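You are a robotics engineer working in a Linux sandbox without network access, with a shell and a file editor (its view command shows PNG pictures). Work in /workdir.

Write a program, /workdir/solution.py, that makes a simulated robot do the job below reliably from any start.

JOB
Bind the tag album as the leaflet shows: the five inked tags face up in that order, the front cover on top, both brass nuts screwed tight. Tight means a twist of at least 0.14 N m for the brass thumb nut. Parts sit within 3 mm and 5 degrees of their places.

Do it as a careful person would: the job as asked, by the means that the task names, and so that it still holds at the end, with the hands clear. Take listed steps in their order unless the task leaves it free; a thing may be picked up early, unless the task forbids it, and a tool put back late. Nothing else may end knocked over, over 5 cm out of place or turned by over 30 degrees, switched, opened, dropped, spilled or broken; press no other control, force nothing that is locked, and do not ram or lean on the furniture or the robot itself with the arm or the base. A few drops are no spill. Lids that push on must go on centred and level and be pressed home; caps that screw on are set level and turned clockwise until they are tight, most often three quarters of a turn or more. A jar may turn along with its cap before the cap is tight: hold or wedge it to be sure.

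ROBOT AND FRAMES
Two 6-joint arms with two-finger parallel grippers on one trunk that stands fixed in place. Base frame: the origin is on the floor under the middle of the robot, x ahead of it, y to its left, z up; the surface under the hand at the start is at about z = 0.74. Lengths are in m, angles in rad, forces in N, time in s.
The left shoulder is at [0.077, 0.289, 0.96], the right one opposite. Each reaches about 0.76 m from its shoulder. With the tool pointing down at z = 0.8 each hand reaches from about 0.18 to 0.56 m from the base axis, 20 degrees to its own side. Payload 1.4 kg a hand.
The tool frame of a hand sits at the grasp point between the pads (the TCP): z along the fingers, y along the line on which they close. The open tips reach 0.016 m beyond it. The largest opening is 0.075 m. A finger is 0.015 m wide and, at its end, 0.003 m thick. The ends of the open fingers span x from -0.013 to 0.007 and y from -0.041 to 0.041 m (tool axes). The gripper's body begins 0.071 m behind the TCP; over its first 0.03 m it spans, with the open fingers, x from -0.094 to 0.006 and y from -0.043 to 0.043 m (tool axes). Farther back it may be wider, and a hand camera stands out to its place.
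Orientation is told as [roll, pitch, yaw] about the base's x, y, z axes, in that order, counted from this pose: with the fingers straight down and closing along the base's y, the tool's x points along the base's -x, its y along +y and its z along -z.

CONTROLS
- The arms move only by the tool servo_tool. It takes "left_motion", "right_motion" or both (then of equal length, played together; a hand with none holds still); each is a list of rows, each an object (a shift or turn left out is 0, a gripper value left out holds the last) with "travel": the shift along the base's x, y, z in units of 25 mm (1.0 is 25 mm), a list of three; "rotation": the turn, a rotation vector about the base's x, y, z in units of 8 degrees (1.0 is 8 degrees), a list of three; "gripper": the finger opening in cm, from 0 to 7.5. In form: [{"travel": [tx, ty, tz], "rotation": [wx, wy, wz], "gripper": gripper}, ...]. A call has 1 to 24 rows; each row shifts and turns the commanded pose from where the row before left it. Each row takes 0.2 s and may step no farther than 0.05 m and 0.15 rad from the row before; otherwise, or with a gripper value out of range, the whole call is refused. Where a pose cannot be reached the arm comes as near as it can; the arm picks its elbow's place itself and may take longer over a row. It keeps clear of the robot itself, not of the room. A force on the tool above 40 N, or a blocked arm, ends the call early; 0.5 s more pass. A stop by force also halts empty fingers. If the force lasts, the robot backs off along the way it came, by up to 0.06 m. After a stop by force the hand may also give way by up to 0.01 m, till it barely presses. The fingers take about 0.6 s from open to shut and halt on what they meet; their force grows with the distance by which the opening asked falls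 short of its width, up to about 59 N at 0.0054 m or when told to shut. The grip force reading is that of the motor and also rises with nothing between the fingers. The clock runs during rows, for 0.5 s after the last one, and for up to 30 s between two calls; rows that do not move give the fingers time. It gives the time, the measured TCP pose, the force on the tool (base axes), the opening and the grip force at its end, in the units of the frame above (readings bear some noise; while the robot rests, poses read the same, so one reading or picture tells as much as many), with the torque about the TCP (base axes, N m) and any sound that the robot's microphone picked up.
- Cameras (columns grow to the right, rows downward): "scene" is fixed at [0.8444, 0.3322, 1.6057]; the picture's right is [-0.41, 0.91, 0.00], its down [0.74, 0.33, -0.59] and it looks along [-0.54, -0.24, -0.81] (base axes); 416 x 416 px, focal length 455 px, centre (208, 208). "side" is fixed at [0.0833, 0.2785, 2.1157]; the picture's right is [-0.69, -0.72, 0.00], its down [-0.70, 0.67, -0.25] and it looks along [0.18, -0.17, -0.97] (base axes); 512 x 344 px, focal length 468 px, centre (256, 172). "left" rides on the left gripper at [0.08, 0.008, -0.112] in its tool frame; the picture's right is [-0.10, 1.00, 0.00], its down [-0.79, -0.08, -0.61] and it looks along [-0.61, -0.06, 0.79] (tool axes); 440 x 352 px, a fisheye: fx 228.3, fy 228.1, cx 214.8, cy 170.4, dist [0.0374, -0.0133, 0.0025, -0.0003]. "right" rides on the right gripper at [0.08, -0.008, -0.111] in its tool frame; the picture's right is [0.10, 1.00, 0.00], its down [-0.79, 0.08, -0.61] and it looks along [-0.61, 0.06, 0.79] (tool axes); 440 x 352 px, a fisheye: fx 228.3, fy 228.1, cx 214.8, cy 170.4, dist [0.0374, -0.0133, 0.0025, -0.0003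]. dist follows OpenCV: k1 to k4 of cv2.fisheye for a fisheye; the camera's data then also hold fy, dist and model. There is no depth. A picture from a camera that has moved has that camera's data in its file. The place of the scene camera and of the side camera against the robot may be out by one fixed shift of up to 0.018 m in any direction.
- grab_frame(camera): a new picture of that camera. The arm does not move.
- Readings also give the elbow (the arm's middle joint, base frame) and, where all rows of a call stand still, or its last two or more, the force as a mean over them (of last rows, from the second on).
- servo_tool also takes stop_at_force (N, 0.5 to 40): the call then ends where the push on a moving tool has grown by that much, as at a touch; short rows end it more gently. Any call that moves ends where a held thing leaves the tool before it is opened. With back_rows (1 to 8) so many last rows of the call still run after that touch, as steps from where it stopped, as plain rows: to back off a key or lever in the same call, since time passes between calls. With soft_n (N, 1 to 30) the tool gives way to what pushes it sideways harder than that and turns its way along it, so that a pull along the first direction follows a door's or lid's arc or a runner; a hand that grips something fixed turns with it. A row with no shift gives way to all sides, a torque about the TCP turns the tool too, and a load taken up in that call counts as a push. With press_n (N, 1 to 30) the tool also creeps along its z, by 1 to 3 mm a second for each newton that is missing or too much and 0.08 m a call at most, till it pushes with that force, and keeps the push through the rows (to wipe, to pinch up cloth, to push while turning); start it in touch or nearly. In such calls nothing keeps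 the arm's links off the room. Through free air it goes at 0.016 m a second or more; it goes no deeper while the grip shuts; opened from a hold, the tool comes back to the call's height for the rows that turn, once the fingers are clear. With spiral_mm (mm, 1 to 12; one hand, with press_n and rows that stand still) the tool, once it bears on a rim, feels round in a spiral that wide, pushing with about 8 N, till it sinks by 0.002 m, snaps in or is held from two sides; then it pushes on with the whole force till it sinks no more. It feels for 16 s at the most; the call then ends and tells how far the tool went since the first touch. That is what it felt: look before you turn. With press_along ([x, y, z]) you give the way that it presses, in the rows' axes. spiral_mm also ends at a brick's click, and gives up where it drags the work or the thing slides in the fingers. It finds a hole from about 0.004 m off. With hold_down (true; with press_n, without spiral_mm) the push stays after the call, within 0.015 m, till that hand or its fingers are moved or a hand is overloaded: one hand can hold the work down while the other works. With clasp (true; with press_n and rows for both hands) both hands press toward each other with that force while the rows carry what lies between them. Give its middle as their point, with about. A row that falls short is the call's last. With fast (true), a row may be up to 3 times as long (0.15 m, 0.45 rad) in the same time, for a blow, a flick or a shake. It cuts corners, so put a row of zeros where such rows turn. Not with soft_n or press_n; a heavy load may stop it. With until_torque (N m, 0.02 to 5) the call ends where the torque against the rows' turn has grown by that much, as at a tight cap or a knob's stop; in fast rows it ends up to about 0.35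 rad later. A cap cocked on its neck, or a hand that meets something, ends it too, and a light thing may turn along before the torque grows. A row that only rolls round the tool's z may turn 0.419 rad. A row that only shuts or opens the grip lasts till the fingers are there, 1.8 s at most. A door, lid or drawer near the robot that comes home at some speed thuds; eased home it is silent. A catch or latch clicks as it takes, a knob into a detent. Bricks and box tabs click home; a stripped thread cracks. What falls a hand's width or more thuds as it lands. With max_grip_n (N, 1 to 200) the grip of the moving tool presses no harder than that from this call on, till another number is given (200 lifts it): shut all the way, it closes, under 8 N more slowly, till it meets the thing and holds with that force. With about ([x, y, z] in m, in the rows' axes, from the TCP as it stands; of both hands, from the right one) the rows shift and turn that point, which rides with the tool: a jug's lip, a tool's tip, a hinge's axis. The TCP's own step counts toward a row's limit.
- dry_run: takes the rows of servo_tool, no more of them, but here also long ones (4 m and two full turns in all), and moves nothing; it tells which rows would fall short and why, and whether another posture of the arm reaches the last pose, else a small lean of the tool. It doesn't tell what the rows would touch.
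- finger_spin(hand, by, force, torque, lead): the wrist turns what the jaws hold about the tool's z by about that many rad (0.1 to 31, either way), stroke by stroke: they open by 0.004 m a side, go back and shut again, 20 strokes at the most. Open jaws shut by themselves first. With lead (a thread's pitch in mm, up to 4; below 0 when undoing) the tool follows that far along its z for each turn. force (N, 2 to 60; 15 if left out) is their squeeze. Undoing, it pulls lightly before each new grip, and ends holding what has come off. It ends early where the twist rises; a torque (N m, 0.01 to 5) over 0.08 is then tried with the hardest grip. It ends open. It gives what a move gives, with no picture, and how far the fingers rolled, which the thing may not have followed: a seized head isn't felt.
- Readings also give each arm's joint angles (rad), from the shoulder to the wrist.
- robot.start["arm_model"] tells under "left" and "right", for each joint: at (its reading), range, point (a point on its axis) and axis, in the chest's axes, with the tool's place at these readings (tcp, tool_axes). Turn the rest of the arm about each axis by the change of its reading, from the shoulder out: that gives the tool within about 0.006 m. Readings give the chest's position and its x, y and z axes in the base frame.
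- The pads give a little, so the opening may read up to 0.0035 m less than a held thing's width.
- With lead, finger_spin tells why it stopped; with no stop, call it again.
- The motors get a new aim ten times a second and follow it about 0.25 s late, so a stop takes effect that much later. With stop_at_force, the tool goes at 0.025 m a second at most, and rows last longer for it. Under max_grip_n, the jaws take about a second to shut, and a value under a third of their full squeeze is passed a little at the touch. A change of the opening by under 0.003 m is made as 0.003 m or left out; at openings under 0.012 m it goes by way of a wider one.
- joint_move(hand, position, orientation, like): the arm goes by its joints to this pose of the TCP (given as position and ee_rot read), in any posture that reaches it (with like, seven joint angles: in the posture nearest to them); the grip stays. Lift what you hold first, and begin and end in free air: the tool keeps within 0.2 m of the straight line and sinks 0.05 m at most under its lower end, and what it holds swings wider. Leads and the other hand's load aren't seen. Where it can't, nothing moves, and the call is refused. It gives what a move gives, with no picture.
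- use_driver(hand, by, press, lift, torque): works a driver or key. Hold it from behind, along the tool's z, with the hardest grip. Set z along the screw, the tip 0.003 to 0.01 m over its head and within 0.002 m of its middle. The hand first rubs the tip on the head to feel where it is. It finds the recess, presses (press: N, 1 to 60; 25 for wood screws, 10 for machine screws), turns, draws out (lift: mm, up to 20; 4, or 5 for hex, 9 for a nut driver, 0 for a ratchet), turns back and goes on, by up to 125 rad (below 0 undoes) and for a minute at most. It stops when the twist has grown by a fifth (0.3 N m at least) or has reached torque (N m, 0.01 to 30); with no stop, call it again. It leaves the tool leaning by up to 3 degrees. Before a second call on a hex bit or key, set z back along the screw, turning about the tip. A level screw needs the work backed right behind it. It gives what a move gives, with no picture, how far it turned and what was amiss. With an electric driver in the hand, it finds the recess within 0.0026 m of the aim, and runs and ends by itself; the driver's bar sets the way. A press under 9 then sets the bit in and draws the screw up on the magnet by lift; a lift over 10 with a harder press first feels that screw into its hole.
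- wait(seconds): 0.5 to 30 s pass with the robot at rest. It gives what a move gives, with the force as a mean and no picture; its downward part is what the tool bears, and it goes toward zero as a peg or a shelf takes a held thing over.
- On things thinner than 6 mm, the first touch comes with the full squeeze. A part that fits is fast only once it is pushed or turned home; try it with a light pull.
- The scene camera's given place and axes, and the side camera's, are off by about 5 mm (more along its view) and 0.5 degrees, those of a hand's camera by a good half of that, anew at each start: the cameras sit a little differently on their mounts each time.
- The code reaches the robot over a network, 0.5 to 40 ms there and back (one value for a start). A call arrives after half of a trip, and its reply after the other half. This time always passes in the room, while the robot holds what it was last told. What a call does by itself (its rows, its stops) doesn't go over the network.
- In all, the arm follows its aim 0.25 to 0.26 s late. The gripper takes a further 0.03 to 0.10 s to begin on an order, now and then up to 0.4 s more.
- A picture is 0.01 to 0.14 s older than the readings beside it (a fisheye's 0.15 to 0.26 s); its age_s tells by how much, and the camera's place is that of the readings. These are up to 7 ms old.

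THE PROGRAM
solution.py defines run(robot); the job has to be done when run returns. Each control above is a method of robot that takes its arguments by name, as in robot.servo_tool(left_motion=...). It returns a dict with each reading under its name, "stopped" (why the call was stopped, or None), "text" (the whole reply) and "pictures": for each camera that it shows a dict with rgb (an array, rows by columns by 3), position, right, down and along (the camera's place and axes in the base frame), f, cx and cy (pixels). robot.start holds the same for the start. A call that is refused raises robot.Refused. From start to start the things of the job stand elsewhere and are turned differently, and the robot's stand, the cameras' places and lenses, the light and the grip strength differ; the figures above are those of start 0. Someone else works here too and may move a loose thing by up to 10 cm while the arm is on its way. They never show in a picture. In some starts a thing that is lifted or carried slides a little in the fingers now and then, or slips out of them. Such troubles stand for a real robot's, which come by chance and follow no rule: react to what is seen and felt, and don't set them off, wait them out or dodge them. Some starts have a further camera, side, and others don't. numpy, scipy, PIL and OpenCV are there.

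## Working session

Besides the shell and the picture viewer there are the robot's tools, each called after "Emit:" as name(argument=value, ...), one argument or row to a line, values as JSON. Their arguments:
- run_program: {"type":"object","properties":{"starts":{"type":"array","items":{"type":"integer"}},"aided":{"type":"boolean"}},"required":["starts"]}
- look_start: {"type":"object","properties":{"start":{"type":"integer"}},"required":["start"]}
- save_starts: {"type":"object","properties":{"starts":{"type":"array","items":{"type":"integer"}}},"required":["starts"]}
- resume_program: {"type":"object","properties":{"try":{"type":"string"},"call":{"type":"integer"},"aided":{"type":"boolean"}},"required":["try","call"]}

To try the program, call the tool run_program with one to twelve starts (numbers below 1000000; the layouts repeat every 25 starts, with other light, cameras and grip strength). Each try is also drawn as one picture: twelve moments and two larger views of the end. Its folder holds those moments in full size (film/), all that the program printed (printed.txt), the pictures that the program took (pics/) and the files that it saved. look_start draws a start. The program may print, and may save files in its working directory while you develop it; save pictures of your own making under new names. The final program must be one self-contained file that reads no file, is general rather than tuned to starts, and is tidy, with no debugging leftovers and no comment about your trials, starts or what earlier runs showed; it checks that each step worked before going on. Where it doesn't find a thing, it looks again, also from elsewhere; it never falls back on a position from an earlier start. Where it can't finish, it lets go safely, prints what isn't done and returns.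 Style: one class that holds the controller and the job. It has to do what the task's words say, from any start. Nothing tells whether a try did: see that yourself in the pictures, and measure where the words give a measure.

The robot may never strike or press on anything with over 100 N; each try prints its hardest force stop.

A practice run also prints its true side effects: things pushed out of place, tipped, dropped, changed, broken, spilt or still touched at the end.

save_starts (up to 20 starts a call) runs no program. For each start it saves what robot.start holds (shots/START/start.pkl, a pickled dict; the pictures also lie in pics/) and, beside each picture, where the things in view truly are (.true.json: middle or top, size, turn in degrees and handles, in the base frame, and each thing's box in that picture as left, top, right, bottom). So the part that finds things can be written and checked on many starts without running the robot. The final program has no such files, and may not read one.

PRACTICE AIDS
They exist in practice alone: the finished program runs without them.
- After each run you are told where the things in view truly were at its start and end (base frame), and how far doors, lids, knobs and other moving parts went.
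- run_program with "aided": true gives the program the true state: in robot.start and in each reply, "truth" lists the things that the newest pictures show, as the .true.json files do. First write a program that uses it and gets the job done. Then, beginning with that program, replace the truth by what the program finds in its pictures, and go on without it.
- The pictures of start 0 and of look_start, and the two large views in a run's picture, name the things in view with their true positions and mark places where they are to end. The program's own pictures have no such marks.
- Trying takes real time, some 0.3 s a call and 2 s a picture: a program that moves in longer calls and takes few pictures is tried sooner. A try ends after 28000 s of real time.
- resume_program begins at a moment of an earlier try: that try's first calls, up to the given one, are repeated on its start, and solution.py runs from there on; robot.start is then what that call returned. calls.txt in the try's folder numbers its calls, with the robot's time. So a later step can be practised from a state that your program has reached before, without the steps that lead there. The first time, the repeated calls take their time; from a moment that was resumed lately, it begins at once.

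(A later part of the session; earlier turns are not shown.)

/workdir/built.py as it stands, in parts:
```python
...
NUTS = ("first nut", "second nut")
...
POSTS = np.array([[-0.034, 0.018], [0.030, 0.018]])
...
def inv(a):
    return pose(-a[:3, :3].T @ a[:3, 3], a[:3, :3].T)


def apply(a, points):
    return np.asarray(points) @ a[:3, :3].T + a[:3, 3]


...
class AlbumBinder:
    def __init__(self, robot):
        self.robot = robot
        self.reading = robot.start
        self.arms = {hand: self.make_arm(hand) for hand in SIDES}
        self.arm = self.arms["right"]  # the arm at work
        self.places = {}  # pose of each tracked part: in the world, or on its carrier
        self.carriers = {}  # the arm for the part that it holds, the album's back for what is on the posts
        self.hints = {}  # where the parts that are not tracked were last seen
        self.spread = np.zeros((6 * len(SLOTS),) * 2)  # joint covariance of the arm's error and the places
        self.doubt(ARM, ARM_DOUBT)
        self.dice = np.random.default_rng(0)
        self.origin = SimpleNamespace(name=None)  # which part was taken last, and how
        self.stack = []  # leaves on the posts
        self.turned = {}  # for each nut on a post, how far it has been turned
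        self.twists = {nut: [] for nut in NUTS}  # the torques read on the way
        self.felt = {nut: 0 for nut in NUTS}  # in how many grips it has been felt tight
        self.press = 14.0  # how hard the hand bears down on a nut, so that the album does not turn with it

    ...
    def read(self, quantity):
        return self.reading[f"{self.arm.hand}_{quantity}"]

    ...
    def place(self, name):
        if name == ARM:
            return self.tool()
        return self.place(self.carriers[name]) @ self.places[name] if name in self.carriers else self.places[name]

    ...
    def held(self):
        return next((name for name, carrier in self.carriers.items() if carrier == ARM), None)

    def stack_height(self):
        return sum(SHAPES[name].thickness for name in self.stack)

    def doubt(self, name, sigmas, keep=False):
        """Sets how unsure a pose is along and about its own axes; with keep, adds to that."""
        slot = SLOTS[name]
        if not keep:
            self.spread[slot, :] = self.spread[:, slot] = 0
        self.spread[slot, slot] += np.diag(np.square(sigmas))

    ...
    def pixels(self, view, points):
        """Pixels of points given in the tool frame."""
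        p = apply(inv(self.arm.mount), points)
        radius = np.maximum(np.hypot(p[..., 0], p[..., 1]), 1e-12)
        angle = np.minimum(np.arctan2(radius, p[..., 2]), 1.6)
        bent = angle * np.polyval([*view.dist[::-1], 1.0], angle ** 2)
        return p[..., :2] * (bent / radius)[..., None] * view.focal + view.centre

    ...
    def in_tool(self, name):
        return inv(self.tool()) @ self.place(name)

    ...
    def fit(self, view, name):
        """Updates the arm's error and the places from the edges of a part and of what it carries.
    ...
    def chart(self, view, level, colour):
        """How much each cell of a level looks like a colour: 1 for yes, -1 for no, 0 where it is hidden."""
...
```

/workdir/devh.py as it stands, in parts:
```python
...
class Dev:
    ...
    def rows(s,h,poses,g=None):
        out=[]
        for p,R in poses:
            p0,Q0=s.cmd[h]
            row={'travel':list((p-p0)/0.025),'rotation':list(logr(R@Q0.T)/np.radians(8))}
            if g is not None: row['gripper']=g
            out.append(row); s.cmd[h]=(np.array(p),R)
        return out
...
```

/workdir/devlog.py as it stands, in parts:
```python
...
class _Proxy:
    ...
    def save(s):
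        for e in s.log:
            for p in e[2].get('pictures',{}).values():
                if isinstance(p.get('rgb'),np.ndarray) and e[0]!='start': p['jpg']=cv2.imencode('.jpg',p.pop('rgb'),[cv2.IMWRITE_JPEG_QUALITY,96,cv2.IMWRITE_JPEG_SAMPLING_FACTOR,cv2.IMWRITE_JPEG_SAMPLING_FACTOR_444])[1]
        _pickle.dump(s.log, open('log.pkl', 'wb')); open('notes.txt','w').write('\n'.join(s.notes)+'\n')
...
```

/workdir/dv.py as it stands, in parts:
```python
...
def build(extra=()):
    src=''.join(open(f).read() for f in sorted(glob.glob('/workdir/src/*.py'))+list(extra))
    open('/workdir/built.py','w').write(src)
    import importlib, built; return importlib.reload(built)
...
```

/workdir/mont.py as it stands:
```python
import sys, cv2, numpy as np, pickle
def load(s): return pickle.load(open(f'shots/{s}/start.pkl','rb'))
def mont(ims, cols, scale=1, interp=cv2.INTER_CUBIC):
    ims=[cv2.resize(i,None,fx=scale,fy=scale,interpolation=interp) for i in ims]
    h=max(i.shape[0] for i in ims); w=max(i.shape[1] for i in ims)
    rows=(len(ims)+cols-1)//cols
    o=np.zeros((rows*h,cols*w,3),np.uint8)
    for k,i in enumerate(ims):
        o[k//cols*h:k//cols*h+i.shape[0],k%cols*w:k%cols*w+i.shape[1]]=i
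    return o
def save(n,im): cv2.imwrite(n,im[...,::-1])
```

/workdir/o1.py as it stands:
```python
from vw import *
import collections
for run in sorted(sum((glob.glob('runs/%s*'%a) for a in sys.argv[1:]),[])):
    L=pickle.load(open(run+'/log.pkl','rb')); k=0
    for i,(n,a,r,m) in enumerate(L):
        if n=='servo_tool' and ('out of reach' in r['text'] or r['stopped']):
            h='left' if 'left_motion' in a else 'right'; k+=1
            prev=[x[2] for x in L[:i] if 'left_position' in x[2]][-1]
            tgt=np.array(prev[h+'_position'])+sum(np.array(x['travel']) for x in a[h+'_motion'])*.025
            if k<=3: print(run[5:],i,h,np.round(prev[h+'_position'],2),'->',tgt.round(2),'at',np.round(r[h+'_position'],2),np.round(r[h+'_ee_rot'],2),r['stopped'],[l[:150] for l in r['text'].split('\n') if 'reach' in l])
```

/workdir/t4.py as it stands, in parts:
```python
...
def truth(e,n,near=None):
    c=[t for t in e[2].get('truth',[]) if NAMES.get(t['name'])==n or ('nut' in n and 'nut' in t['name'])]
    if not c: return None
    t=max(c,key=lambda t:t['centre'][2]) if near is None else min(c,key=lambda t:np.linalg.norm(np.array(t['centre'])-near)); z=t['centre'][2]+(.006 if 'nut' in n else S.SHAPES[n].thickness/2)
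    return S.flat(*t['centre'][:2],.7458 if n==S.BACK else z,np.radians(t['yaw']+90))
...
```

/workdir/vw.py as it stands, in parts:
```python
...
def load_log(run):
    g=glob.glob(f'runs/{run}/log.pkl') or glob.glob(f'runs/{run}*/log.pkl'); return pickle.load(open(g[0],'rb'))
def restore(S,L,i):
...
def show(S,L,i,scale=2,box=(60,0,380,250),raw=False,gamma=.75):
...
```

```bash
cd /workdir && export OMP_NUM_THREADS=1 && python - <<'E'
import pickle,numpy as np
L=pickle.load(open('/workdir/layouts.pkl','rb'))
for k,v in L.items():
    lv=[(round(p[0,3],3),round(p[1,3],2),round(np.degrees(np.arctan2(p[1,0],p[0,0])))) for n,p in v.items() if 'tag' in n or 'cover' in n]
    nv=[(round(p[0,3],3),round(p[1,3],2)) for n,p in v.items() if 'nut' in n]
    a=v['album back']
    print(k,'leaf',min(lv),max(lv),'nuts',nv,'album',a[:2,3].round(2), 'boards',v['left board'][:2,3].round(2),v['right board'][:2,3].round(2))
E
python o1.py 026; python n1.py 026
```

```text
0 leaf (np.float64(0.339), np.float64(0.34), 4) (np.float64(0.483), np.float64(0.26), 4) nuts [(np.float64(0.49), np.float64(-0.19)), (np.float64(0.458), np.float64(-0.25))] album [ 0.46 -0.01] boards [0.41 0.26] [ 0.41 -0.25]
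1 leaf (np.float64(0.488), np.float64(0.23), 0) (np.float64(0.626), np.float64(0.32), 0) nuts [(np.float64(0.602), np.float64(-0.1)), (np.float64(0.616), np.float64(-0.17))] album [0.49 0.07] boards [0.55 0.32] [ 0.57 -0.19]
2 leaf (np.float64(0.341), np.float64(0.21), -13) (np.float64(0.495), np.float64(0.26), -13) nuts [(np.float64(0.469), np.float64(-0.15)), (np.float64(0.46), np.float64(-0.22))] album [0.39 0.02] boards [0.42 0.28] [ 0.41 -0.22]
3 leaf (np.float64(0.346), np.float64(0.18), -2) (np.float64(0.488), np.float64(0.26), -2) nuts [(np.float64(0.475), np.float64(-0.12)), (np.float64(0.468), np.float64(-0.19))] album [0.48 0.03] boards [0.41 0.27] [ 0.42 -0.19]
4 leaf (np.float64(0.416), np.float64(-0.26), 5) (np.float64(0.578), np.float64(0.22), 2) nuts [(np.float64(0.515), np.float64(-0.24)), (np.float64(0.531), np.float64(-0.31))] album [ 0.46 -0.1 ] boards [0.5  0.22] [ 0.49 -0.34]
5 leaf (np.float64(0.331), np.float64(0.27), 11) (np.float64(0.483), np.float64(0.22), 11) nuts [(np.float64(0.481), np.float64(-0.26)), (np.float64(0.483), np.float64(-0.32))] album [ 0.39 -0.06] boards [0.41 0.2 ] [ 0.42 -0.34]
6 leaf (np.float64(0.31), np.float64(0.16), 0) (np.float64(0.448), np.float64(0.25), 0) nuts [(np.float64(0.447), np.float64(-0.19)), (np.float64(0.448), np.float64(-0.26))] album [0.32 0.01] boards [0.37 0.25] [ 0.4  -0.27]
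7 leaf (np.float64(0.507), np.float64(0.3), 1) (np.float64(0.647), np.float64(0.21), 1) nuts [(np.float64(0.635), np.float64(-0.25)), (np.float64(0.638), np.float64(-0.32))] album [ 0.5  -0.05] boards [0.57 0.21] [ 0.59 -0.33]
8 leaf (np.float64(0.339), np.float64(0.34), 4) (np.float64(0.483), np.float64(0.27), 4) nuts [(np.float64(0.485), np.float64(-0.17)), (np.float64(0.491), np.float64(-0.22))] album [0.41 0.06] boards [0.41 0.26] [ 0.44 -0.25]
9 leaf (np.float64(0.441), np.float64(-0.2), -18) (np.float64(0.595), np.float64(0.32), 4) nuts [(np.float64(0.572), np.float64(-0.15)), (np.float64(0.551), np.float64(-0.22))] album [0.55 0.06] boards [0.52 0.32] [ 0.5  -0.22]
10 leaf (np.float64(0.343), np.float64(0.34), 4) (np.float64(0.487), np.float64(0.27), 4) nuts [(np.float64(0.485), np.float64(-0.16)), (np.float64(0.474), np.float64(-0.22))] album [0.34 0.04] boards [0.41 0.26] [ 0.42 -0.24]
11 leaf (np.float64(0.338), np.float64(0.23), 2) (np.float64(0.48), np.float64(0.15), 2) nuts [(np.float64(0.446), np.float64(-0.29)), (np.float64(0.455), np.float64(-0.37))] album [ 0.46 -0.08] boards [0.4  0.15] [ 0.4  -0.38]
12 leaf (np.float64(0.336), np.float64(0.25), 4) (np.float64(0.479), np.float64(0.18), 4) nuts [(np.float64(0.473), np.float64(-0.26)), (np.float64(0.467), np.float64(-0.3))] album [ 0.46 -0.04] boards [0.4  0.17] [ 0.41 -0.32]
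13 leaf (np.float64(0.376), np.float64(0.12), -17) (np.float64(0.533), np.float64(0.16), -17) nuts [(np.float64(0.562), np.float64(-0.26)), (np.float64(0.535), np.float64(-0.31))] album [ 0.46 -0.06] boards [0.46 0.18] [ 0.48 -0.31]
14 leaf (np.float64(0.459), np.float64(-0.18), -1) (np.float64(0.614), np.float64(0.37), 5) nuts [(np.float64(0.572), np.float64(-0.11)), (np.float64(0.571), np.float64(-0.18))] album [0.53 0.09] boards [0.54 0.36] [ 0.52 -0.18]
15 leaf (np.float64(0.378), np.float64(-0.19), 10) (np.float64(0.563), np.float64(0.25), 2) nuts [(np.float64(0.474), np.float64(-0.2)), (np.float64(0.502), np.float64(-0.25))] album [0.41 0.01] boards [0.49 0.25] [ 0.46 -0.27]
16 leaf (np.float64(0.259), np.float64(0.18), -26) (np.float64(0.421), np.float64(0.2), -26) nuts [(np.float64(0.432), np.float64(-0.18)), (np.float64(0.437), np.float64(-0.25))] album [ 0.31 -0.03] boards [0.35 0.23] [ 0.39 -0.26]
17 leaf (np.float64(0.335), np.float64(0.16), -9) (np.float64(0.485), np.float64(0.22), -9) nuts [(np.float64(0.45), np.float64(-0.2)), (np.float64(0.45), np.float64(-0.28))] album [ 0.43 -0.05] boards [0.41 0.24] [ 0.4  -0.28]
18 leaf (np.float64(0.346), np.float64(0.16), -3) (np.float64(0.488), np.float64(0.24), -3) nuts [(np.float64(0.48), np.float64(-0.21)), (np.float64(0.47), np.float64(-0.28))] album [ 0.34 -0.05] boards [0.41 0.25] [ 0.42 -0.29]
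19 leaf (np.float64(0.33), np.float64(0.16), -11) (np.float64(0.481), np.float64(0.22), -11) nuts [(np.float64(0.496), np.float64(-0.2)), (np.float64(0.499), np.float64(-0.27))] album [ 0.35 -0.07] boards [0.41 0.23] [ 0.45 -0.28]
20 leaf (np.float64(0.316), np.float64(-0.16), -4) (np.float64(0.468), np.float64(0.33), -3) nuts [(np.float64(0.433), np.float64(-0.08)), (np.float64(0.437), np.float64(-0.16))] album [0.41 0.12] boards [0.39 0.34] [ 0.38 -0.16]
21 leaf (np.float64(0.388), np.float64(0.24), -13) (np.float64(0.541), np.float64(0.3), -13) nuts [(np.float64(0.531), np.float64(-0.1)), (np.float64(0.545), np.float64(-0.17))] album [0.39 0.08] boards [0.47 0.32] [ 0.48 -0.18]
22 leaf (np.float64(0.395), np.float64(-0.15), 5) (np.float64(0.556), np.float64(0.27), 2) nuts [(np.float64(0.496), np.float64(-0.15)), (np.float64(0.513), np.float64(-0.21))] album [0.52 0.01] boards [0.48 0.26] [ 0.46 -0.23]
23 leaf (np.float64(0.295), np.float64(0.16), -10) (np.float64(0.446), np.float64(0.22), -10) nuts [(np.float64(0.418), np.float64(-0.2)), (np.float64(0.411), np.float64(-0.27))] album [ 0.32 -0.04] boards [0.37 0.23] [ 0.36 -0.28]
24 leaf (np.float64(0.441), np.float64(-0.07), 3) (np.float64(0.586), np.float64(0.35), -1) nuts [(np.float64(0.553), np.float64(-0.07)), (np.float64(0.557), np.float64(-0.14))] album [0.44 0.07] boards [0.51 0.35] [ 0.51 -0.15]
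026_start45 40 left [0.4  0.15 0.77] -> [0.4  0.15 0.81] at [0.4  0.15 0.81] [ 0.01 -0.14 -0.43] stopped in row 5 (left hand): the held thing left the tool; the commanded pose is now the measured one []
026_start45 279 right [ 0.31 -0.15  0.77] -> [ 0.31 -0.14  0.81] at [ 0.31 -0.15  0.81] [ 0.08 -0.34 -0.14] stopped in row 7 (right hand): the held thing left the tool; the commanded pose is now the measured one []
026_start46 251 right [ 0.41 -0.17  0.78] -> [ 0.41 -0.17  0.81] at [ 0.42 -0.17  0.82] [ 0.08 -0.43 -0.1 ] stopped in row 7 (right hand): the held thing left the tool; the commanded pose is now the measured one []
026_start46 449 right [0.28 0.06 0.79] -> [0.27 0.04 0.79] at [0.28 0.05 0.79] [ 0.1  -0.13 -0.32] None ["right hand out of reach, approached as far as the arm can: row 15 (row 15: the arm would meet the robot's body; short by 0.001 m and 0.052 rad)"]
026_start46 461 right [0.27 0.03 0.82] -> [0.27 0.03 0.79] at [0.27 0.03 0.8 ] [-0.1  -0.19  2.52] None ["right hand out of reach, approached as far as the arm can: row 4 (row 4: the arm would meet the robot's body; short by 0.003 m and 0.0 rad)"]
026_start48 146 left [0.29 0.16 0.78] -> [0.29 0.16 0.76] at [0.29 0.16 0.78] [ 0.01 -0.32 -0.2 ] None ["left hand out of reach, approached as far as the arm can: row 1 (row 1: the arm would meet the robot's body; short by 0.004 m and 0.0 rad)"]
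026_start48 158 left [0.29 0.16 0.78] -> [0.29 0.16 0.77] at [0.29 0.16 0.78] [ 0.   -0.33 -0.2 ] None ["left hand out of reach, approached as far as the arm can: row 1 (row 1: the arm would meet the robot's body; short by 0.005 m and 0.0 rad)"]
026_start48 170 left [0.29 0.16 0.78] -> [0.29 0.16 0.76] at [0.29 0.16 0.78] [ 0.01 -0.32 -0.2 ] None ["left hand out of reach, approached as far as the arm can: row 1 (row 1: the arm would meet the robot's body; short by 0.006 m and 0.017 rad)"]
026_start45 330 428s r nut grip 0.25
   354 err[-0.9 -0.1  0.9] tilt[1, 0] | 6.9 | 0.2 (-0.5 -0.4) | -2.4 => nut seen 24 0.6666666666666666 [-34.1 18.2 33.2]
026_start45 645 941s r nut grip 0.25
   673 err[-1.7 -1.3  0.3] tilt[0, 0] | 6.3 | -1.1 (-0.9 -0.9) | -2.3 => nut seen 24 0.5416666666666666 [30. 18. 33.]
026_start46 294 383s r nut grip 0.25
   318 err[-1.  -1.1  0.5] tilt[0, 2] | 7.5 | -3.1 (-0.7 -0.7) => nut seen 24 0.5833333333333334 [-34.2 18. 33.4]
026_start46 647 938s r nut grip 0.25
 => MISHAP the second nut is not where it was
026_start46 654 950s r nut grip 0.25
   682 err[-1.1 -0.8 -0. ] tilt[1, 0] | 4. | -1.9 (-1. -1.3) => nut seen 24 0.5 [30.1 17.8 33.1]
026_start47 321 429s r nut grip 0.25
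   345 err[-1.3 -0.2 -0.5] tilt[0, 1] | 8.5 | -2.9 (-0.6 -0.5) => nut seen 24 0.5 [-34. 17.9 33. ]
026_start47 582 876s r nut grip 0.25
   606 err[ 0.1 -0.7 -0.8] tilt[1, 0] | 7.2 | -2.2 (-0.3 -0.6) => nut seen 24 0.5416666666666666 [30.2 17.7 32.8]
026_start49 278 345s r nut grip 0.25
   302 err[-2.2 -0.7  0.4] tilt[0, 1] | 5.4 | 1.5 (0.6 0.3) | 1.5 | 1.6 | 1.6 | 1.6 PULL 1.6 [4.6] dz5.5
   319 err[-0.8 -1.7  1.4] tilt[0, 1] | 7.4 | 1.7 (0.8 0.8) | 1.7 | 1.7 | 1.7 | 1.7 PULL 1.7 [3.9] dz4.7
   334 err[-0.9 -1.5  1.3] tilt[0, 1] | 7.3 | 1.8 (1.6 0.1) | 1.7 | 1.7 | 1.7 | 1.8 PULL 1.8 [5.5] dz6.3
   349 err[-1.  -1.2  1.3] tilt[0, 1] | 7.3 | -2.4 (-1.1 -1.) => nut seen 24 0.5416666666666666 [-34.1 18.2 33.1]
026_start49 651 918s r nut grip 0.35
   673 err[-0.3 -1.1  0.7] tilt[1, 0] | 4.7 | -0.1 (-0.3 -0.7) | -0.6 | -2.2 => nut seen 24 0.5833333333333334 [30.2 17.7 33.2]
026_start50 305 402s r nut grip 0.25
   329 err[-1.6 -2.4  1. ] tilt[1, 0] | 8. | 1.7 (0.6 0.4) | 1.6 | 1.6 | 1.5 | 1.3 PULL 1.3 [4.9] dz5.6
   352 err[-2.1 -1.7  0.9] tilt[1, 0] | 6.9 | 1.4 (0.4 0.6) | 1.3 | 1.3 | 1.4 | 1.1 PULL 1.1 [4.7] dz4.7
   371 err[-1.7 -0.5  1.2] tilt[2, 0] | 6.2 | 1.2 (1.7 0.7) | 1.2 | 1.2 | 1.1 | 0.7 PULL 0.7 [6.5] dz7.0
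   388 err[-1.5 -1.7  0.7] tilt[2, 0] | 6.7 | -2.4 (-2. -1.2) => nut seen 24 0.625 [-34.5 18.2 33.2]
026_start50 594 873s r nut grip 0.25
   614 err[-0.5 -1.2  0. ] tilt[0, 1] | 7. | -2.3 (-0.5 -1.2) => nut seen 24 0.5416666666666666 [30.1 17.9 33. ]
026_start52 284 362s r nut grip 0.25
   310 err[-1.4 -1.8  1.1] tilt[1, 0] | 5.1 | 1.5 (0.3 0.1) | 1.5 | 1.4 | 1.4 | 0.8 PULL 0.8 [1.3] dz2.1 => nut seen 24 0.3333333333333333 [-34.1 18.3 34.4]
026_start53 265 345s r nut grip 0.25
   285 err[-0.7 -1.2  0.7] tilt[0, 0] | 5.7 | 1.4 (0.3 0.3) | 1.4 | 1.3 | 1.3 | 1.4 PULL 1.4 [7.4] dz7.5
   302 err[-1.1 -1.3  1.3] tilt[1, 0] | 6.3 | 1.6 (0.4 0.7) | 1.6 | 1.6 | 1.6 | 1.5 PULL 1.5 [4.9] dz4.7
   317 err[-0.6 -1.6  0.8] tilt[1, 0] | 6.8 | 1.5 (1.6 0.1) | 1.5 | 1.5 | 1.4 | 1.5 PULL 1.5 [7.8] dz7.4
   334 err[-1.3 -1.7  1. ] tilt[1, 0] | 6. | -1.3 (-0.9 -2.) | -1.3 | -1.3 | -1.3 | -1.2 PULL -1.2 [-0.9] dz5.5 => nut seen 24 0.5833333333333334 [-34.1 18. 33.3]
026_start53 563 821s r nut grip 0.25
   581 err[-1.  -1.3  1. ] tilt[0, 1] | 6. | -1.8 (-0.6 -1.6) => nut seen 24 0.5416666666666666 [30. 18. 32.9]
026_start54 289 381s r nut grip 0.25
   313 err[-1.4 -1.8  0.6] tilt[1, 0] | 5.6 | 1.5 (0.1 0.) | 1.5 | 1.4 | 1.5 | 1.3 PULL 1.3 [6.6] dz7.6
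   330 err[-0.9 -2.   0.9] tilt[1, 0] | 3.9 | 1.4 (0.2 0.4) | 1.4 | 1.4 | 1.4 | 1.3 PULL 1.3 [4.5] dz5.7
   347 err[-1.3 -1.6  1.1] tilt[1, 0] | 6.1 | 1.5 (1.3 0.1) | 1.5 | 1.5 | 1.4 | 1.5 PULL 1.5 [8.2] dz9.2
   364 err[-1.3 -2.4  0.9] tilt[1, 0] | 5.9 | -2.2 (-1.2 -2.) => nut seen 24 0.5833333333333334 [-34.1 17.9 33.1]
026_start54 649 920s r nut grip 0.25
   671 err[-1.3 -0.8 -0.5] tilt[0, 1] | 7.5 | -2.6 (-0.4 -0.9) => nut seen 24 0.5833333333333334 [30.1 17.9 33.1]
026_start56 372 476s r nut grip 0.25
   392 err[-0.1 -1.3 -1.6] tilt[1, 0] | 5.4 | -1.4 (-0.9 -0.6) | -2.8 => nut seen 24 0.5 [-34. 18. 33.]
026_start56 622 903s r nut grip 0.25
   644 err[ 0.2  0.  -0.4] tilt[0, 1] | 5.6 | -3.3 (0.2 -0.5) => nut seen 24 0.5833333333333334 [30.1 17.9 32.7]
026_start58 332 420s r nut grip 0.25
   352 err[-2.4 -1.   0.7] tilt[0, 2] | 7.7 | 1.5 (0.2 0.5) | 1.6 | 1.4 | 1.6 | 1.4 PULL 1.4 [6.3] dz6.2
   369 err[-2.9 -1.9  1.4] tilt[0, 1] | 4.4 | 1.6 (1. 0.8) | 1.5 | 1.4 | 1.4 | 1.3 PULL 1.3 [6.1] dz6.2
   388 err[-2.5 -1.2  1.1] tilt[0, 1] | 5.1 | 1.4 (1.7 0.7) | 1.5 | 1.4 | 1.3 | 1.2 PULL 1.2 [3.3] dz3.7
   403 err[-2.2 -1.5  0.3] tilt[0, 1] | 6.3 | -2.2 (-2.8 -1.1) => nut seen 24 0.5 [-34.2 18.1 33.3]
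026_start58 621 890s r nut grip 0.25
   641 err[ 0.1 -1.8  0.4] tilt[1, 0] | 4.4 | 1.4 (0.4 0.3) | 1.4 | 1.4 | 1.3 | 1.3 PULL 1.3 [6.9] dz7.1
   660 err[-0.2 -2.   1. ] tilt[1, 0] | 6. | 1.4 (0. 0.7) | 1.3 | 1.4 | 1.3 | 1.3 PULL 1.3 [6.2] dz6.3
   683 err[-0.2 -2.   1.4] tilt[1, 0] | 6.4 | 1.5 (1.4 0.8) | 1.5 | 1.5 | 1.5 | 1.4 PULL 1.4 [6.4] dz6.3
   702 err[-0.5 -2.1  0.6] tilt[0, 0] | 5.6 | 1.4 (-0.9 0.1) | 1.4 | 1.3 | 1.3 | 1.3 PULL 1.3 [5.4] dz5.3
   717 err[-0.6 -2.   0.3] tilt[0, 0] | 4.3 | 1.4 (-0.3 1.4) | 1.4 | 1.4 | 1.4 | 1.2 PULL 1.2 [4.9] dz5.0
   744 err[ 0.3 -1.7  0.4] tilt[0, 0] | 5.4 | -1.8 (0.2 -1.6) => nut seen 24 0.5416666666666666 [30.2 18. 33. ]
026_start59 279 353s r nut grip 0.25
   301 err[-1.4  0.3 -1. ] tilt[1, 0] | 6. | -3.2 (-1.1 -0.6) => nut seen 24 0.5416666666666666 [-34.8 18.4 32.6]
026_start59 564 822s r nut grip 0.25
   588 err[-1.1 -0.  -0.7] tilt[0, 1] | 5.3 | -1.4 (-0.4 -0.9) | -2.2 => nut seen 24 0.5833333333333334 [30.1 17.9 32.8]
```

```bash
cd /workdir && cat vw.py && cat tr2.py && cat t4.py && cat dv.py
```

```text
import sys; from dv import *
def load_log(run):
    g=glob.glob(f'runs/{run}/log.pkl') or glob.glob(f'runs/{run}*/log.pkl'); return pickle.load(open(g[0],'rb'))
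def restore(S,L,i):
    import copy
    class B(S.AlbumBinder):
        def say(s,*a): print('  ',*a)
    b=B(types.SimpleNamespace(start=L[0][2])); m=L[i][3]
    b.reading=[r for n,k,r,_ in L[:i+1] if 'left_position' in r][-1]
    b.__dict__.update(copy.deepcopy(m['state']))
    for h,d in m['arms'].items(): b.arms[h].__dict__.update(copy.deepcopy(d))
    b.arm=b.arms[m['hand']]; p=dict(L[i][2]['pictures'][m['hand']])
    if 'jpg' in p: p['rgb']=cv2.imdecode(p['jpg'],1)
    return b,b.make_view(p),m
def replay(S,L,i):
    j=max(k for k in range(i) if L[k][0]=='grab_frame' and isinstance(L[k][3],dict))
    b,v,m=restore(S,L,j)
    for k in range(j+1,i):
        if 'left_position' in L[k][2]: b.note(L[k][2])
    p=dict(L[i][2]['pictures'][b.arm.hand])
    if 'jpg' in p: p['rgb']=cv2.imdecode(p['jpg'],1)
    return b,b.make_view(p)
def overlay(S,b,v,scale=2,box=(0,0,440,300),label=''):
    im=cv2.resize((255*(np.clip(v.image*np.median(b.arm.woods,axis=0)/128,0,255)/255.)**.75).astype(np.uint8),None,fx=scale,fy=scale,interpolation=cv2.INTER_CUBIC)
    P=lambda u:tuple(int(round(x)) for x in np.clip(((np.asarray(u,float)+.5)*scale-.5)*8,-1e6,1e6))
    for n,m in v.edges.items():
        for s,g in zip(v.strips.get(n,[]),m): cv2.line(im,P(s[1]),P(s[-2]),(0,255,255) if g else (255,0,0),1,cv2.LINE_AA,3)
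    x0,y0,x1,y1=[int(t*scale) for t in box]; im=im[y0:y1,x0:x1].copy(); cv2.putText(im,str(label),(4,18),0,.6,(255,255,0),2); return im
def show(S,L,i,scale=2,box=(60,0,380,250),raw=False,gamma=.75):
    b,v,m=restore(S,L,i)
    im=cv2.resize((255*(np.clip(v.image*np.median(b.arm.woods,axis=0)/128,0,255)/255.)**gamma).astype(np.uint8),None,fx=scale,fy=scale,interpolation=cv2.INTER_CUBIC)
    P=lambda u:tuple(int(round(x)) for x in np.clip(((np.asarray(u,float)+.5)*scale-.5)*8,-1e6,1e6))
    if not raw:
        for n,(st,good) in m['edges'].items():
            for s,g in zip(st,good): cv2.line(im,P(s[0]),P(s[1]),(0,255,255) if g else (255,0,0),1,cv2.LINE_AA,3)
        if S.BACK in b.places:
            for p in S.POSTS: cv2.circle(im,P(b.pixels(v,S.apply(b.in_tool(S.BACK),[*p,S.POST_HEIGHT]))),10,(255,255,255),-1,cv2.LINE_AA,3)
        n=b.held()
        if n:
            for p in (S.POSTS if n in S.LEAVES else [(0,0)]): cv2.circle(im,P(b.pixels(v,S.apply(b.in_tool(n),[*p,0]))),20,(0,255,0),1,cv2.LINE_AA,3)
    x0,y0,x1,y1=[int(t*scale) for t in box]; im=im[y0:y1,x0:x1].copy(); cv2.putText(im,str(i),(4,18),0,.6,(255,255,0),2); return im
if __name__=='__main__':
    import argparse; A=argparse.ArgumentParser(); A.add_argument('run'); A.add_argument('calls'); A.add_argument('-s',type=float,default=1.3); A.add_argument('-c',type=int,default=3); A.add_argument('-b',default='60,0,380,250'); A.add_argument('-r',action='store_true'); A.add_argument('-v',action='store_true'); a=A.parse_args()
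    S=build(); L=load_log(a.run); idx=[]
    for t in a.calls.split(','):
        lo,hi=(t.split('-')*2)[:2]; idx+=[i for i in range(int(lo),min(int(hi)+1,len(L))) if L[i][0]=='grab_frame' and isinstance(L[i][3],dict)]
    if a.v:
        for i in idx: print(i,{k:(round(x[1].mean(),2),len(x[1])) for k,x in L[i][3]['edges'].items()})
    save('v/a.png',mont([show(S,L,i,a.s,[int(x) for x in a.b.split(',')],a.r) for i in idx],a.c))
import sys,glob,re,numpy as np
for f in sorted(sum((glob.glob(f'runs/{a}*/notes.txt') for a in sys.argv[1:]),[])):
    print(f); cur=''
    for l in open(f):
        w=l.split()
        if 'TRIAL' in l or 'REAL' in l:
            if cur: print(cur)
            cur=w[0]+' '+w[2]+' '+' '.join(w[4:]); 
        elif ' lower ' in l:
            v=np.array(re.search(r'\[(.*?)\]',l).group(1).split(),float).reshape(-1,3); rest=l.split(']')[1].split()
            cur+=' | '+'/'.join('%.1f'%z for z in v[:,2])+(' s'+rest[0] if float(rest[0])>1 else '')
            if w[4]=='1': cur+=' '+str(v[:,:2].ravel().tolist())
        elif 'RESULT' in l: cur+=' '+w[-1]
        elif 'seated' in l or 'MISHAP' in l or 'touch' in l or ' grip ' in l:
            if cur: print(cur); cur=''
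            print('   ',l.strip()[:140])
"""estimate against truth of the held part relative to the album, at the start of each lowering"""
from vw import *; import re
S=build()
def truth(e,n,near=None):
    c=[t for t in e[2].get('truth',[]) if NAMES.get(t['name'])==n or ('nut' in n and 'nut' in t['name'])]
    if not c: return None
    t=max(c,key=lambda t:t['centre'][2]) if near is None else min(c,key=lambda t:np.linalg.norm(np.array(t['centre'])-near)); z=t['centre'][2]+(.006 if 'nut' in n else S.SHAPES[n].thickness/2)
    return S.flat(*t['centre'][:2],.7458 if n==S.BACK else z,np.radians(t['yaw']+90))
R=[]
for run in sorted(sum((glob.glob('runs/%s*'%a) for a in sys.argv[1:]),[])):
    run=run[5:]; L=load_log(run); out=[]
    for l in open(f'runs/{run}/notes.txt'):
        if ' lower 0' in l:
            i=int(l.split()[0]); b,v,m=restore(S,L,i); n=b.held()
            T,B=truth(L[i],n,b.place(n)[:3,3]),truth(L[i],S.BACK)
            if T is None or B is None: continue
            est=S.inv(b.place(S.BACK))@b.place(n); tr=S.inv(B)@T
            d=(est[:3,3]-tr[:3,3])*1000; R.append((n,*d))
            out.append('%d %s[%.1f %.1f %.1f]'%(i,n[:2]+b.arm.hand[0].upper(),*d))
    print(run,' '.join(out))
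for n in dict.fromkeys(r[0] for r in R):
    X=np.array([r[1:] for r in R if r[0]==n]); print(n,len(X),'mean',X.mean(0),'sd',X.std(0))
import numpy as np, cv2, glob, pickle, types, json, sys
from mont import *
np.set_printoptions(precision=2,suppress=True,linewidth=220)
def build(extra=()):
    src=''.join(open(f).read() for f in sorted(glob.glob('/workdir/src/*.py'))+list(extra))
    open('/workdir/built.py','w').write(src)
    import importlib, built; return importlib.reload(built)
def draw(S,b,view,scale=2.5,shadows=True,rows=260):
    im=cv2.resize((255*(view.image/255.)**.8).astype(np.uint8),None,fx=scale,fy=scale,interpolation=cv2.INTER_CUBIC)
    P=lambda u:tuple(int(round(v)) for v in ((np.asarray(u)+.5)*scale-.5)*8)
    if shadows:
        for o in getattr(view,'gripper',[]): cv2.polylines(im,[np.array([P(u) for u in o])],True,(0,160,255),1,cv2.LINE_AA,3)
    for n,m in getattr(view,'edges',{}).items():
        for s,g in zip(m.strip,m.good): cv2.line(im,P(s[1]),P(s[-2]),(0,255,255) if g else (255,0,0),1,cv2.LINE_AA,3)
    if 'album back' in b.places:
        for p in S.POSTS: cv2.circle(im,P(b.pixels(view,S.apply(b.in_tool(view,'album back'),[*p,S.POST_HEIGHT]))),12,(255,255,255),-1,cv2.LINE_AA,3)
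    for n in b.holder:
        for p in (S.POSTS if n in S.LEAVES else [(0,0)]): cv2.circle(im,P(b.pixels(view,S.apply(b.in_tool(view,n),[*p,0]))),24,(0,255,0),1,cv2.LINE_AA,3)
    return im[:int(rows*scale)]
NAMES={'album back':'album back','album front cover':'front cover','album tag board':'left board','album cover board':'right board',**{c+' album tag':c+' tag' for c in('blue','green','yellow','orange','pink')}}
def true_places(S,things):
    out={}; k=0
    for t in things:
        n=NAMES.get(t['name'])
        if 'nut' in t['name']: n=S.NUTS[k]; k+=1
        if n: out[n]=S.flat(*t['centre'][:2],t['foot_top_z'][0]+(.012 if 'nut' in n else S.SHAPES[n].thickness),np.radians(t['yaw']+90))
    return out
```

```bash
cd /workdir && export OMP_NUM_THREADS=1 && python - <<'E'
from vw import *
S=build(); ims=[]
for run,i in (('026_start50',329),('026_start58',369),('026_start54',330),('026_start47',345),('026_start56',392),('026_start59',301)):
    L=load_log(run); b,v,m=restore(S,L,i); n=b.held()
    c=b.pixels(v,b.in_tool(n)[:3,3]); box=(c[0]-32,c[1]-22,c[0]+32,c[1]+36)
    ims+= [show(S,L,i,5,box,raw=True),show(S,L,i,5,box)]
save('v/a.png',mont(ims,4))
E
```

```text
(no output)
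```

View /workdir/v/a.png

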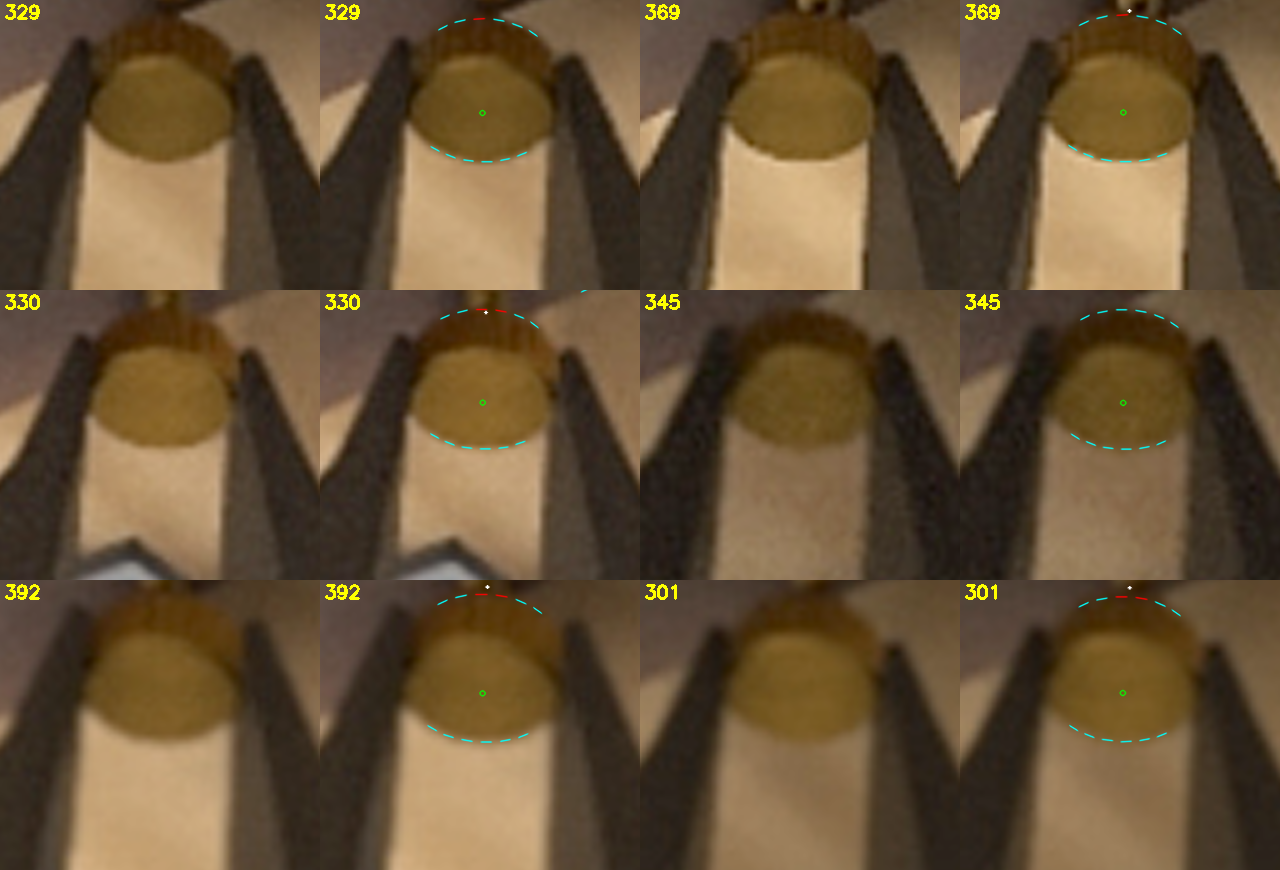

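```bash
cd /workdir && export OMP_NUM_THREADS=1 && ls runs | sed 's/_start.*//' | uniq -c | tr '\n' ';' ; cat > n2.py <<'E'
from vw import *
exec(open('t4.py').read().split('R=[]')[0].split('import re')[1])
import re
out=[]
for run in sorted(sum((glob.glob('runs/%s*'%a) for a in sys.argv[1:]),[])):
    run=run[5:]; L=load_log(run); g=None; cur=None
    for l in open(f'runs/{run}/notes.txt'):
        w=l.split()
        if 'nut grip' in l: cur=dict(run=run,T=[],E=[],lean=float(w[-1]),calls=[]); g=None
        if cur is None: continue
        i=int(w[0])
        if w[3]=='grip' and g is None:
            g=i; cur['grip']=i
            b,_,m=restore(S,L,max(k for k in range(i) if L[k][0]=='grab_frame')); n=w[4]+' nut'; cur['n']=n
            cur['pick']=b.in_tool(n)[:3,3]*1000; cur['hand']=m['hand']; cur['mount']=b.arm.mount[:3,3]*1000
        if ' lower 0' in l:
            b,_,m=restore(S,L,i); n=b.held(); T,B=truth(L[i],n,b.place(n)[:3,3]),truth(L[i],S.BACK)
            if T is None or B is None: continue
            cur['T'].append(S.apply(b.in_tool(S.BACK),(S.inv(B)@T)[:3,3])*1000); cur['E'].append(b.places[n][:3,3]*1000); cur['calls'].append(i)
        if 'nut seen' in l or 'MISHAP' in l:
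            if cur['T']:
                out.append(cur); T=np.mean(cur['T'],0); E=np.mean(cur['E'],0); ray=T-cur['mount']; ray/=np.linalg.norm(ray); side=np.cross([0,1,0],ray); side/=np.linalg.norm(side); A=np.array([ray,side,np.cross(ray,side)])
                print(run,cur['hand'][0],cur['lean'],len(cur['T']),'true',T.round(1),'pick-true',(A@(cur['pick']-T)).round(1),'est-true',(A@(E-T)).round(1))
                cur['dp']=A@(cur['pick']-T); cur['de']=A@(E-T); cur['A']=A
            cur=None
for k in('dp','de'): X=np.array([c[k] for c in out]); print(k,X.mean(0),X.std(0))
pickle.dump(out,open('n2.pkl','wb'))
E
python n2.py 026
```

```text
      1 003;      2 004;      1 005;      5 006;      2 007;      1 008;      1 009;      1 010;      1 011;      1 012;      1 013;      1 014;      1 016;      1 017;      1 018;      1 019;      1 020;     12 021;     12 022;      4 023;      8 024;      3 025;     12 026;      1 027;026_start45 r 0.25 1 true [ 2.  -0.5  7.3] pick-true [-1.2 -0.2  0.6] est-true [-1.  -0.3  0.7]
026_start45 r 0.25 1 true [-1.  -0.2  8. ] pick-true [-1.8  1.5  0.2] est-true [-1.8  1.2  0.4]
026_start46 r 0.25 1 true [-0.5 -0.2 10.4] pick-true [-3.9 -2.  -0.2] est-true [-1.4  0.6  0.3]
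026_start46 r 0.25 1 true [ 0.  -0.   6.1] pick-true [-0.6  0.9  0.4] est-true [-1.   0.9  0.3]
026_start47 r 0.25 1 true [-0.1 -0.7  6.4] pick-true [-0.4  1.3  1.7] est-true [-0.4  1.   0.9]
026_start47 r 0.25 1 true [-0.2  0.7  5.7] pick-true [ 0.1  1.  -0.2] est-true [ 0.1  0.9 -0.4]
026_start49 r 0.25 4 true [-0.   0.2  8.1] pick-true [-1.6  0.4  0.2] est-true [-2.   0.3  0.3]
026_start49 r 0.35 1 true [-0.7  0.6  7.9] pick-true [-1.2 -0.1 -0.6] est-true [-1.3  0.  -0.3]
026_start50 r 0.25 4 true [-1.  -0.2  9.4] pick-true [-1.7  1.1  0.8] est-true [-2.3  0.8  0.4]
026_start50 r 0.25 1 true [0.4 0.4 8. ] pick-true [-1.   1.  -0.7] est-true [-1.   0.9 -0.2]
026_start52 r 0.25 1 true [-0.5  0.4  9.7] pick-true [-2.5  0.8 -0.3] est-true [-2.5  0.6 -0.1]
026_start53 r 0.25 4 true [0.2 0.3 8.3] pick-true [-1.7  0.6 -0.1] est-true [-1.9  0.4 -0. ]
026_start53 r 0.25 1 true [ 0.4 -0.2  7.5] pick-true [-1.1  0.5  1. ] est-true [-1.9  0.3  0.5]
026_start54 r 0.25 4 true [0.3 0.6 8.9] pick-true [-2.4  1.1 -0.7] est-true [-2.3  0.8 -0.2]
026_start54 r 0.25 1 true [-1.7 -0.2  6.1] pick-true [-0.9  1.5 -0.1] est-true [-0.8  1.3  0.5]
026_start56 r 0.25 1 true [-0.7  1.1  5.4] pick-true [ 0.3  1.7 -1.9] est-true [ 0.2  1.8 -0.8]
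026_start56 r 0.25 1 true [2.2 0.3 5.7] pick-true [ 0.5  0.2 -0.2] est-true [ 0.4  0.2 -0.2]
026_start58 r 0.25 4 true [-0.5 -0.8  8.9] pick-true [-2.5  1.4  0.5] est-true [-2.6  1.1  1. ]
026_start58 r 0.25 6 true [-2.5  0.1  8.3] pick-true [-2.2  0.8  0.1] est-true [-1.9  0.7  0.1]
026_start59 r 0.25 1 true [ 1.1 -1.2  8.2] pick-true [-1.1  0.3 -0.2] est-true [0.2 1.2 1.3]
026_start59 r 0.25 1 true [-0.5 -0.8  6.3] pick-true [0.1 0.9 0.9] est-true [0.1 0.8 1. ]
dp [-1.27  0.7   0.06] [1.06 0.8  0.74]
de [-1.2   0.75  0.26] [0.97 0.47 0.52]
```

```bash
cd /workdir && export OMP_NUM_THREADS=1 && python t4.py 026 | tail -9; cat > n3.py <<'E'
from vw import *
S=build(); rows=[]
for run in sys.argv[1:]:
    L=load_log(run)
    for i,e in enumerate(L):
        m=e[3]
        if e[0]!='grab_frame' or not isinstance(m,dict) or m['opening']<0.04 or not m['state']['turned']: continue
        n=list(m['state']['turned'])[-1]
        if n not in m['edges'] or m['state']['carriers'].get(n)!=S.BACK or len(m['edges'][n][1])<20 or i%3: continue
        b,v,_=restore(S,L,i); b.say=lambda *a:None
        if b.in_tool(n)[2,3]>0.03: continue
        tz=[t['centre'][2] for t in e[2]['truth'] if 'nut' in t['name']]
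        b.doubt(n,[.002,.002,0,0,0,0]); b.places[n][:2,3]=S.POSTS[S.NUTS.index(n)]
        b.places[n][2,3]=max(S.POST_HEIGHT-S.NUT_SOCKET-S.PITCH*b.turned[n]/6.283,b.stack_height())+S.NUT_HEIGHT
        ed=b.fit(v,S.BACK); d=(b.places[n][:2,3]-S.POSTS[S.NUTS.index(n)])*1000
        eye=S.apply(S.inv(b.in_tool(S.BACK)),b.arm.mount[:3,3]); u=b.places[n][:2,3]-eye[:2]; u/=np.linalg.norm(u)
        rows.append((*d,*u,ed[n].mean(),b.turned[n],S.NUTS.index(n)))
R=np.array(rows); print(len(R))
A=np.zeros((2*len(R),4)); A[0::2]=np.c_[np.ones(len(R)),np.zeros(len(R)),R[:,2],-R[:,3]]; A[1::2]=np.c_[np.zeros(len(R)),np.ones(len(R)),R[:,3],R[:,2]]
x,res,*_=np.linalg.lstsq(A,R[:,:2].ravel(),rcond=None); print('album x,y; radial, tang',x,'rms',np.sqrt(res/len(A)))
ang=np.arctan2(R[:,3],R[:,2])
for lo in np.arange(-3.2,3.2,.8):
    k=(ang>=lo)&(ang<lo+.8)
    if k.sum(): print(round(lo,1),k.sum(),R[k,:2].mean(0),'rad',(R[k,:2]*R[k,2:4]).sum(1).mean().round(2),R[k,4].mean().round(2))
E
python n3.py 026_start50 026_start58 026_start47 026_start59
```

```text
026_start59 90 blL[0.4 -0.4 -0.3] 124 grL[0.8 0.6 -1.8] 158 yeL[0.6 0.8 -1.5] 194 orL[0.0 0.8 -1.1] 229 piR[-0.0 0.1 -1.6] 267 frR[0.7 0.2 -1.1] 301 fiR[-1.4 0.3 -1.0] 588 seR[-1.1 -0.0 -0.7]
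blue tag 12 mean [ 0.18 -0.25 -0.53] sd [0.31 0.32 0.32]
green tag 14 mean [ 0.82  0.03 -1.94] sd [0.56 0.5  0.66]
yellow tag 11 mean [ 0.08  0.44 -1.09] sd [0.56 0.48 0.36]
orange tag 11 mean [ 0.39  0.33 -1.31] sd [0.57 0.38 0.46]
pink tag 11 mean [ 0.32 -0.2  -1.06] sd [0.7  0.58 0.76]
front cover 11 mean [ 0.57 -0.02 -0.72] sd [0.37 0.57 0.48]
first nut 26 mean [-1.4  -1.34  0.71] sd [0.63 0.65 0.71]
second nut 15 mean [-0.52 -1.25  0.26] sd [0.59 0.68 0.64]
130
album x,y; radial, tang [ 0.09 -0.05 -0.65  0.17] rms [0.65]
-0.8 34 [-0.35  0.47] rad -0.54 0.54
0.8 2 [-0.05 -0.57] rad -0.53 0.54
1.6 5 [ 0.21 -1.01] rad -1.03 0.49
2.4 89 [ 0.58 -0.48] rad -0.74 0.64
```

```bash
cd /workdir && export OMP_NUM_THREADS=1 && cat > n4.py <<'E'
from vw import *
S=build()
for run in sorted(sum((glob.glob('runs/%s*'%a) for a in sys.argv[1:]),[])):
    run=run[5:]; L=load_log(run); on=[]; off=[]
    for l in open(f'runs/{run}/notes.txt'):
        if 'nut seen' not in l: continue
        i=int(l.split()[0]); b,v,m=restore(S,L,i)
        for k,n in enumerate(S.NUTS):
            if n in b.places and b.carriers.get(n)==S.BACK: p=b.place(n)[:3,3]; has=1
            else: p=S.apply(b.place(S.BACK),[*S.POSTS[k],0.033]); has=0
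            c=b.chart(v,p[2],'brass')[np.linalg.norm(S.GRID-p[:2],axis=2)<0.008]
            if (c!=0).mean()>.5: (on if has else off).append((round(float(c[c!=0].mean()),2),i))
    print(run,len(on),sorted(on)[:4],len(off),sorted(off)[-3:])
E
python n4.py 026
```

```text
026_start45 34 [(-0.86, 591), (-0.78, 615), (-0.78, 900), (-0.76, 886)] 3 [(-0.88, 591), (-0.83, 615), (-0.79, 601)]
026_start46 46 [(-0.82, 891), (-0.79, 549), (-0.79, 905), (-0.78, 620)] 4 [(-0.77, 606), (-0.72, 620), (-0.7, 563)]
026_start47 45 [(-0.83, 579), (-0.79, 528), (-0.78, 817), (-0.76, 801)] 3 [(-0.85, 579), (-0.81, 528), (-0.78, 540)]
026_start48 0 [] 0 []
026_start49 46 [(-0.64, 594), (-0.64, 645), (-0.64, 883), (-0.58, 897)] 14 [(-0.77, 387), (-0.77, 441), (-0.76, 413)]
026_start50 43 [(-0.83, 587), (-0.76, 839), (-0.73, 444), (-0.73, 827)] 1 [(-0.84, 587)]
026_start52 1 [(-0.67, 325)] 0 []
026_start53 43 [(-0.81, 546), (-0.79, 817), (-0.79, 831), (-0.75, 560)] 2 [(-0.87, 546), (-0.81, 560)]
026_start54 46 [(-0.77, 595), (-0.76, 646), (-0.69, 900), (-0.63, 605)] 5 [(-0.89, 646), (-0.88, 595), (-0.79, 605)]
026_start56 44 [(-0.82, 619), (-0.82, 903), (-0.79, 605), (-0.75, 925)] 2 [(-0.93, 605), (-0.89, 619)]
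026_start58 45 [(-0.71, 604), (-0.66, 618), (-0.65, 1005), (-0.62, 967)] 3 [(-0.99, 589), (-0.82, 604), (-0.74, 618)]
026_start59 44 [(-0.81, 522), (-0.78, 561), (-0.77, 506), (-0.77, 793)] 3 [(-0.82, 561), (-0.81, 522), (-0.8, 506)]
```

```bash
cd /workdir && export OMP_NUM_THREADS=1 && grep -v "settle\| try \|signs" runs/026_start52/notes.txt | sed -n '/nut grip/,$p' | head -30; python vw.py 026_start52 310-345 -s 1.2 -c 4 -b 90,20,350,230
```

```text
284 362s r nut grip 0.25
293 373s r grip first nut 0.0191 21.3
310 389s r lower 0 [1.3 1.4 5.1] 0.0 0 [0.5, -0.1, -0.9]
312 391s r lower 1 [0.3 0.1 1.5] 0.1 0 [-3.1, -2.8, 4.8]
314 393s r lower 2 [0.2 0.1 1.5] 0.0 1 [-2.4, -2.9, 4.5]
316 395s r lower 3 [0.5 0.2 1.4] 0.1 2 [-3.0, -3.4, 6.7]
318 397s r lower 4 [0.6 0.4 1.4] 0.0 3 [-1.3, -0.9, 7.8]
320 399s r lower 5 [1.  0.8 0.8] 0.1 4 [-2.6, -2.5, 9.3]
322 401s r pull 0.8 [1.3]
325 405s r refit album back 50 50 67
325 405s r nut seen 24 0.3333333333333333 [-34.1  18.3  34.4]
328 411s r refit album back 40 40 61
329 417s r grip first nut 0.0149 59.1
329 417s r MISHAP the fingers missed the first nut
337 434s r refit album back 40 42 65
339 436s r refit album back 42 42 66
341 439s r refit album back 39 41 62
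342 440s r grip first nut 0.0034 59.0
342 440s r MISHAP the fingers missed the first nut
350 457s r refit album back 40 42 64
352 459s r refit album back 41 43 64
354 461s r refit album back 44 50 72
355 463s r grip first nut 0.0034 58.4
355 463s r MISHAP the fingers missed the first nut
363 480s r refit album back 39 39 63
365 482s r refit album back 42 43 65
367 484s r refit album back 36 41 62
368 486s r grip first nut 0.0034 58.6
368 486s r MISHAP the fingers missed the first nut
376 503s r refit album back 39 40 63
```

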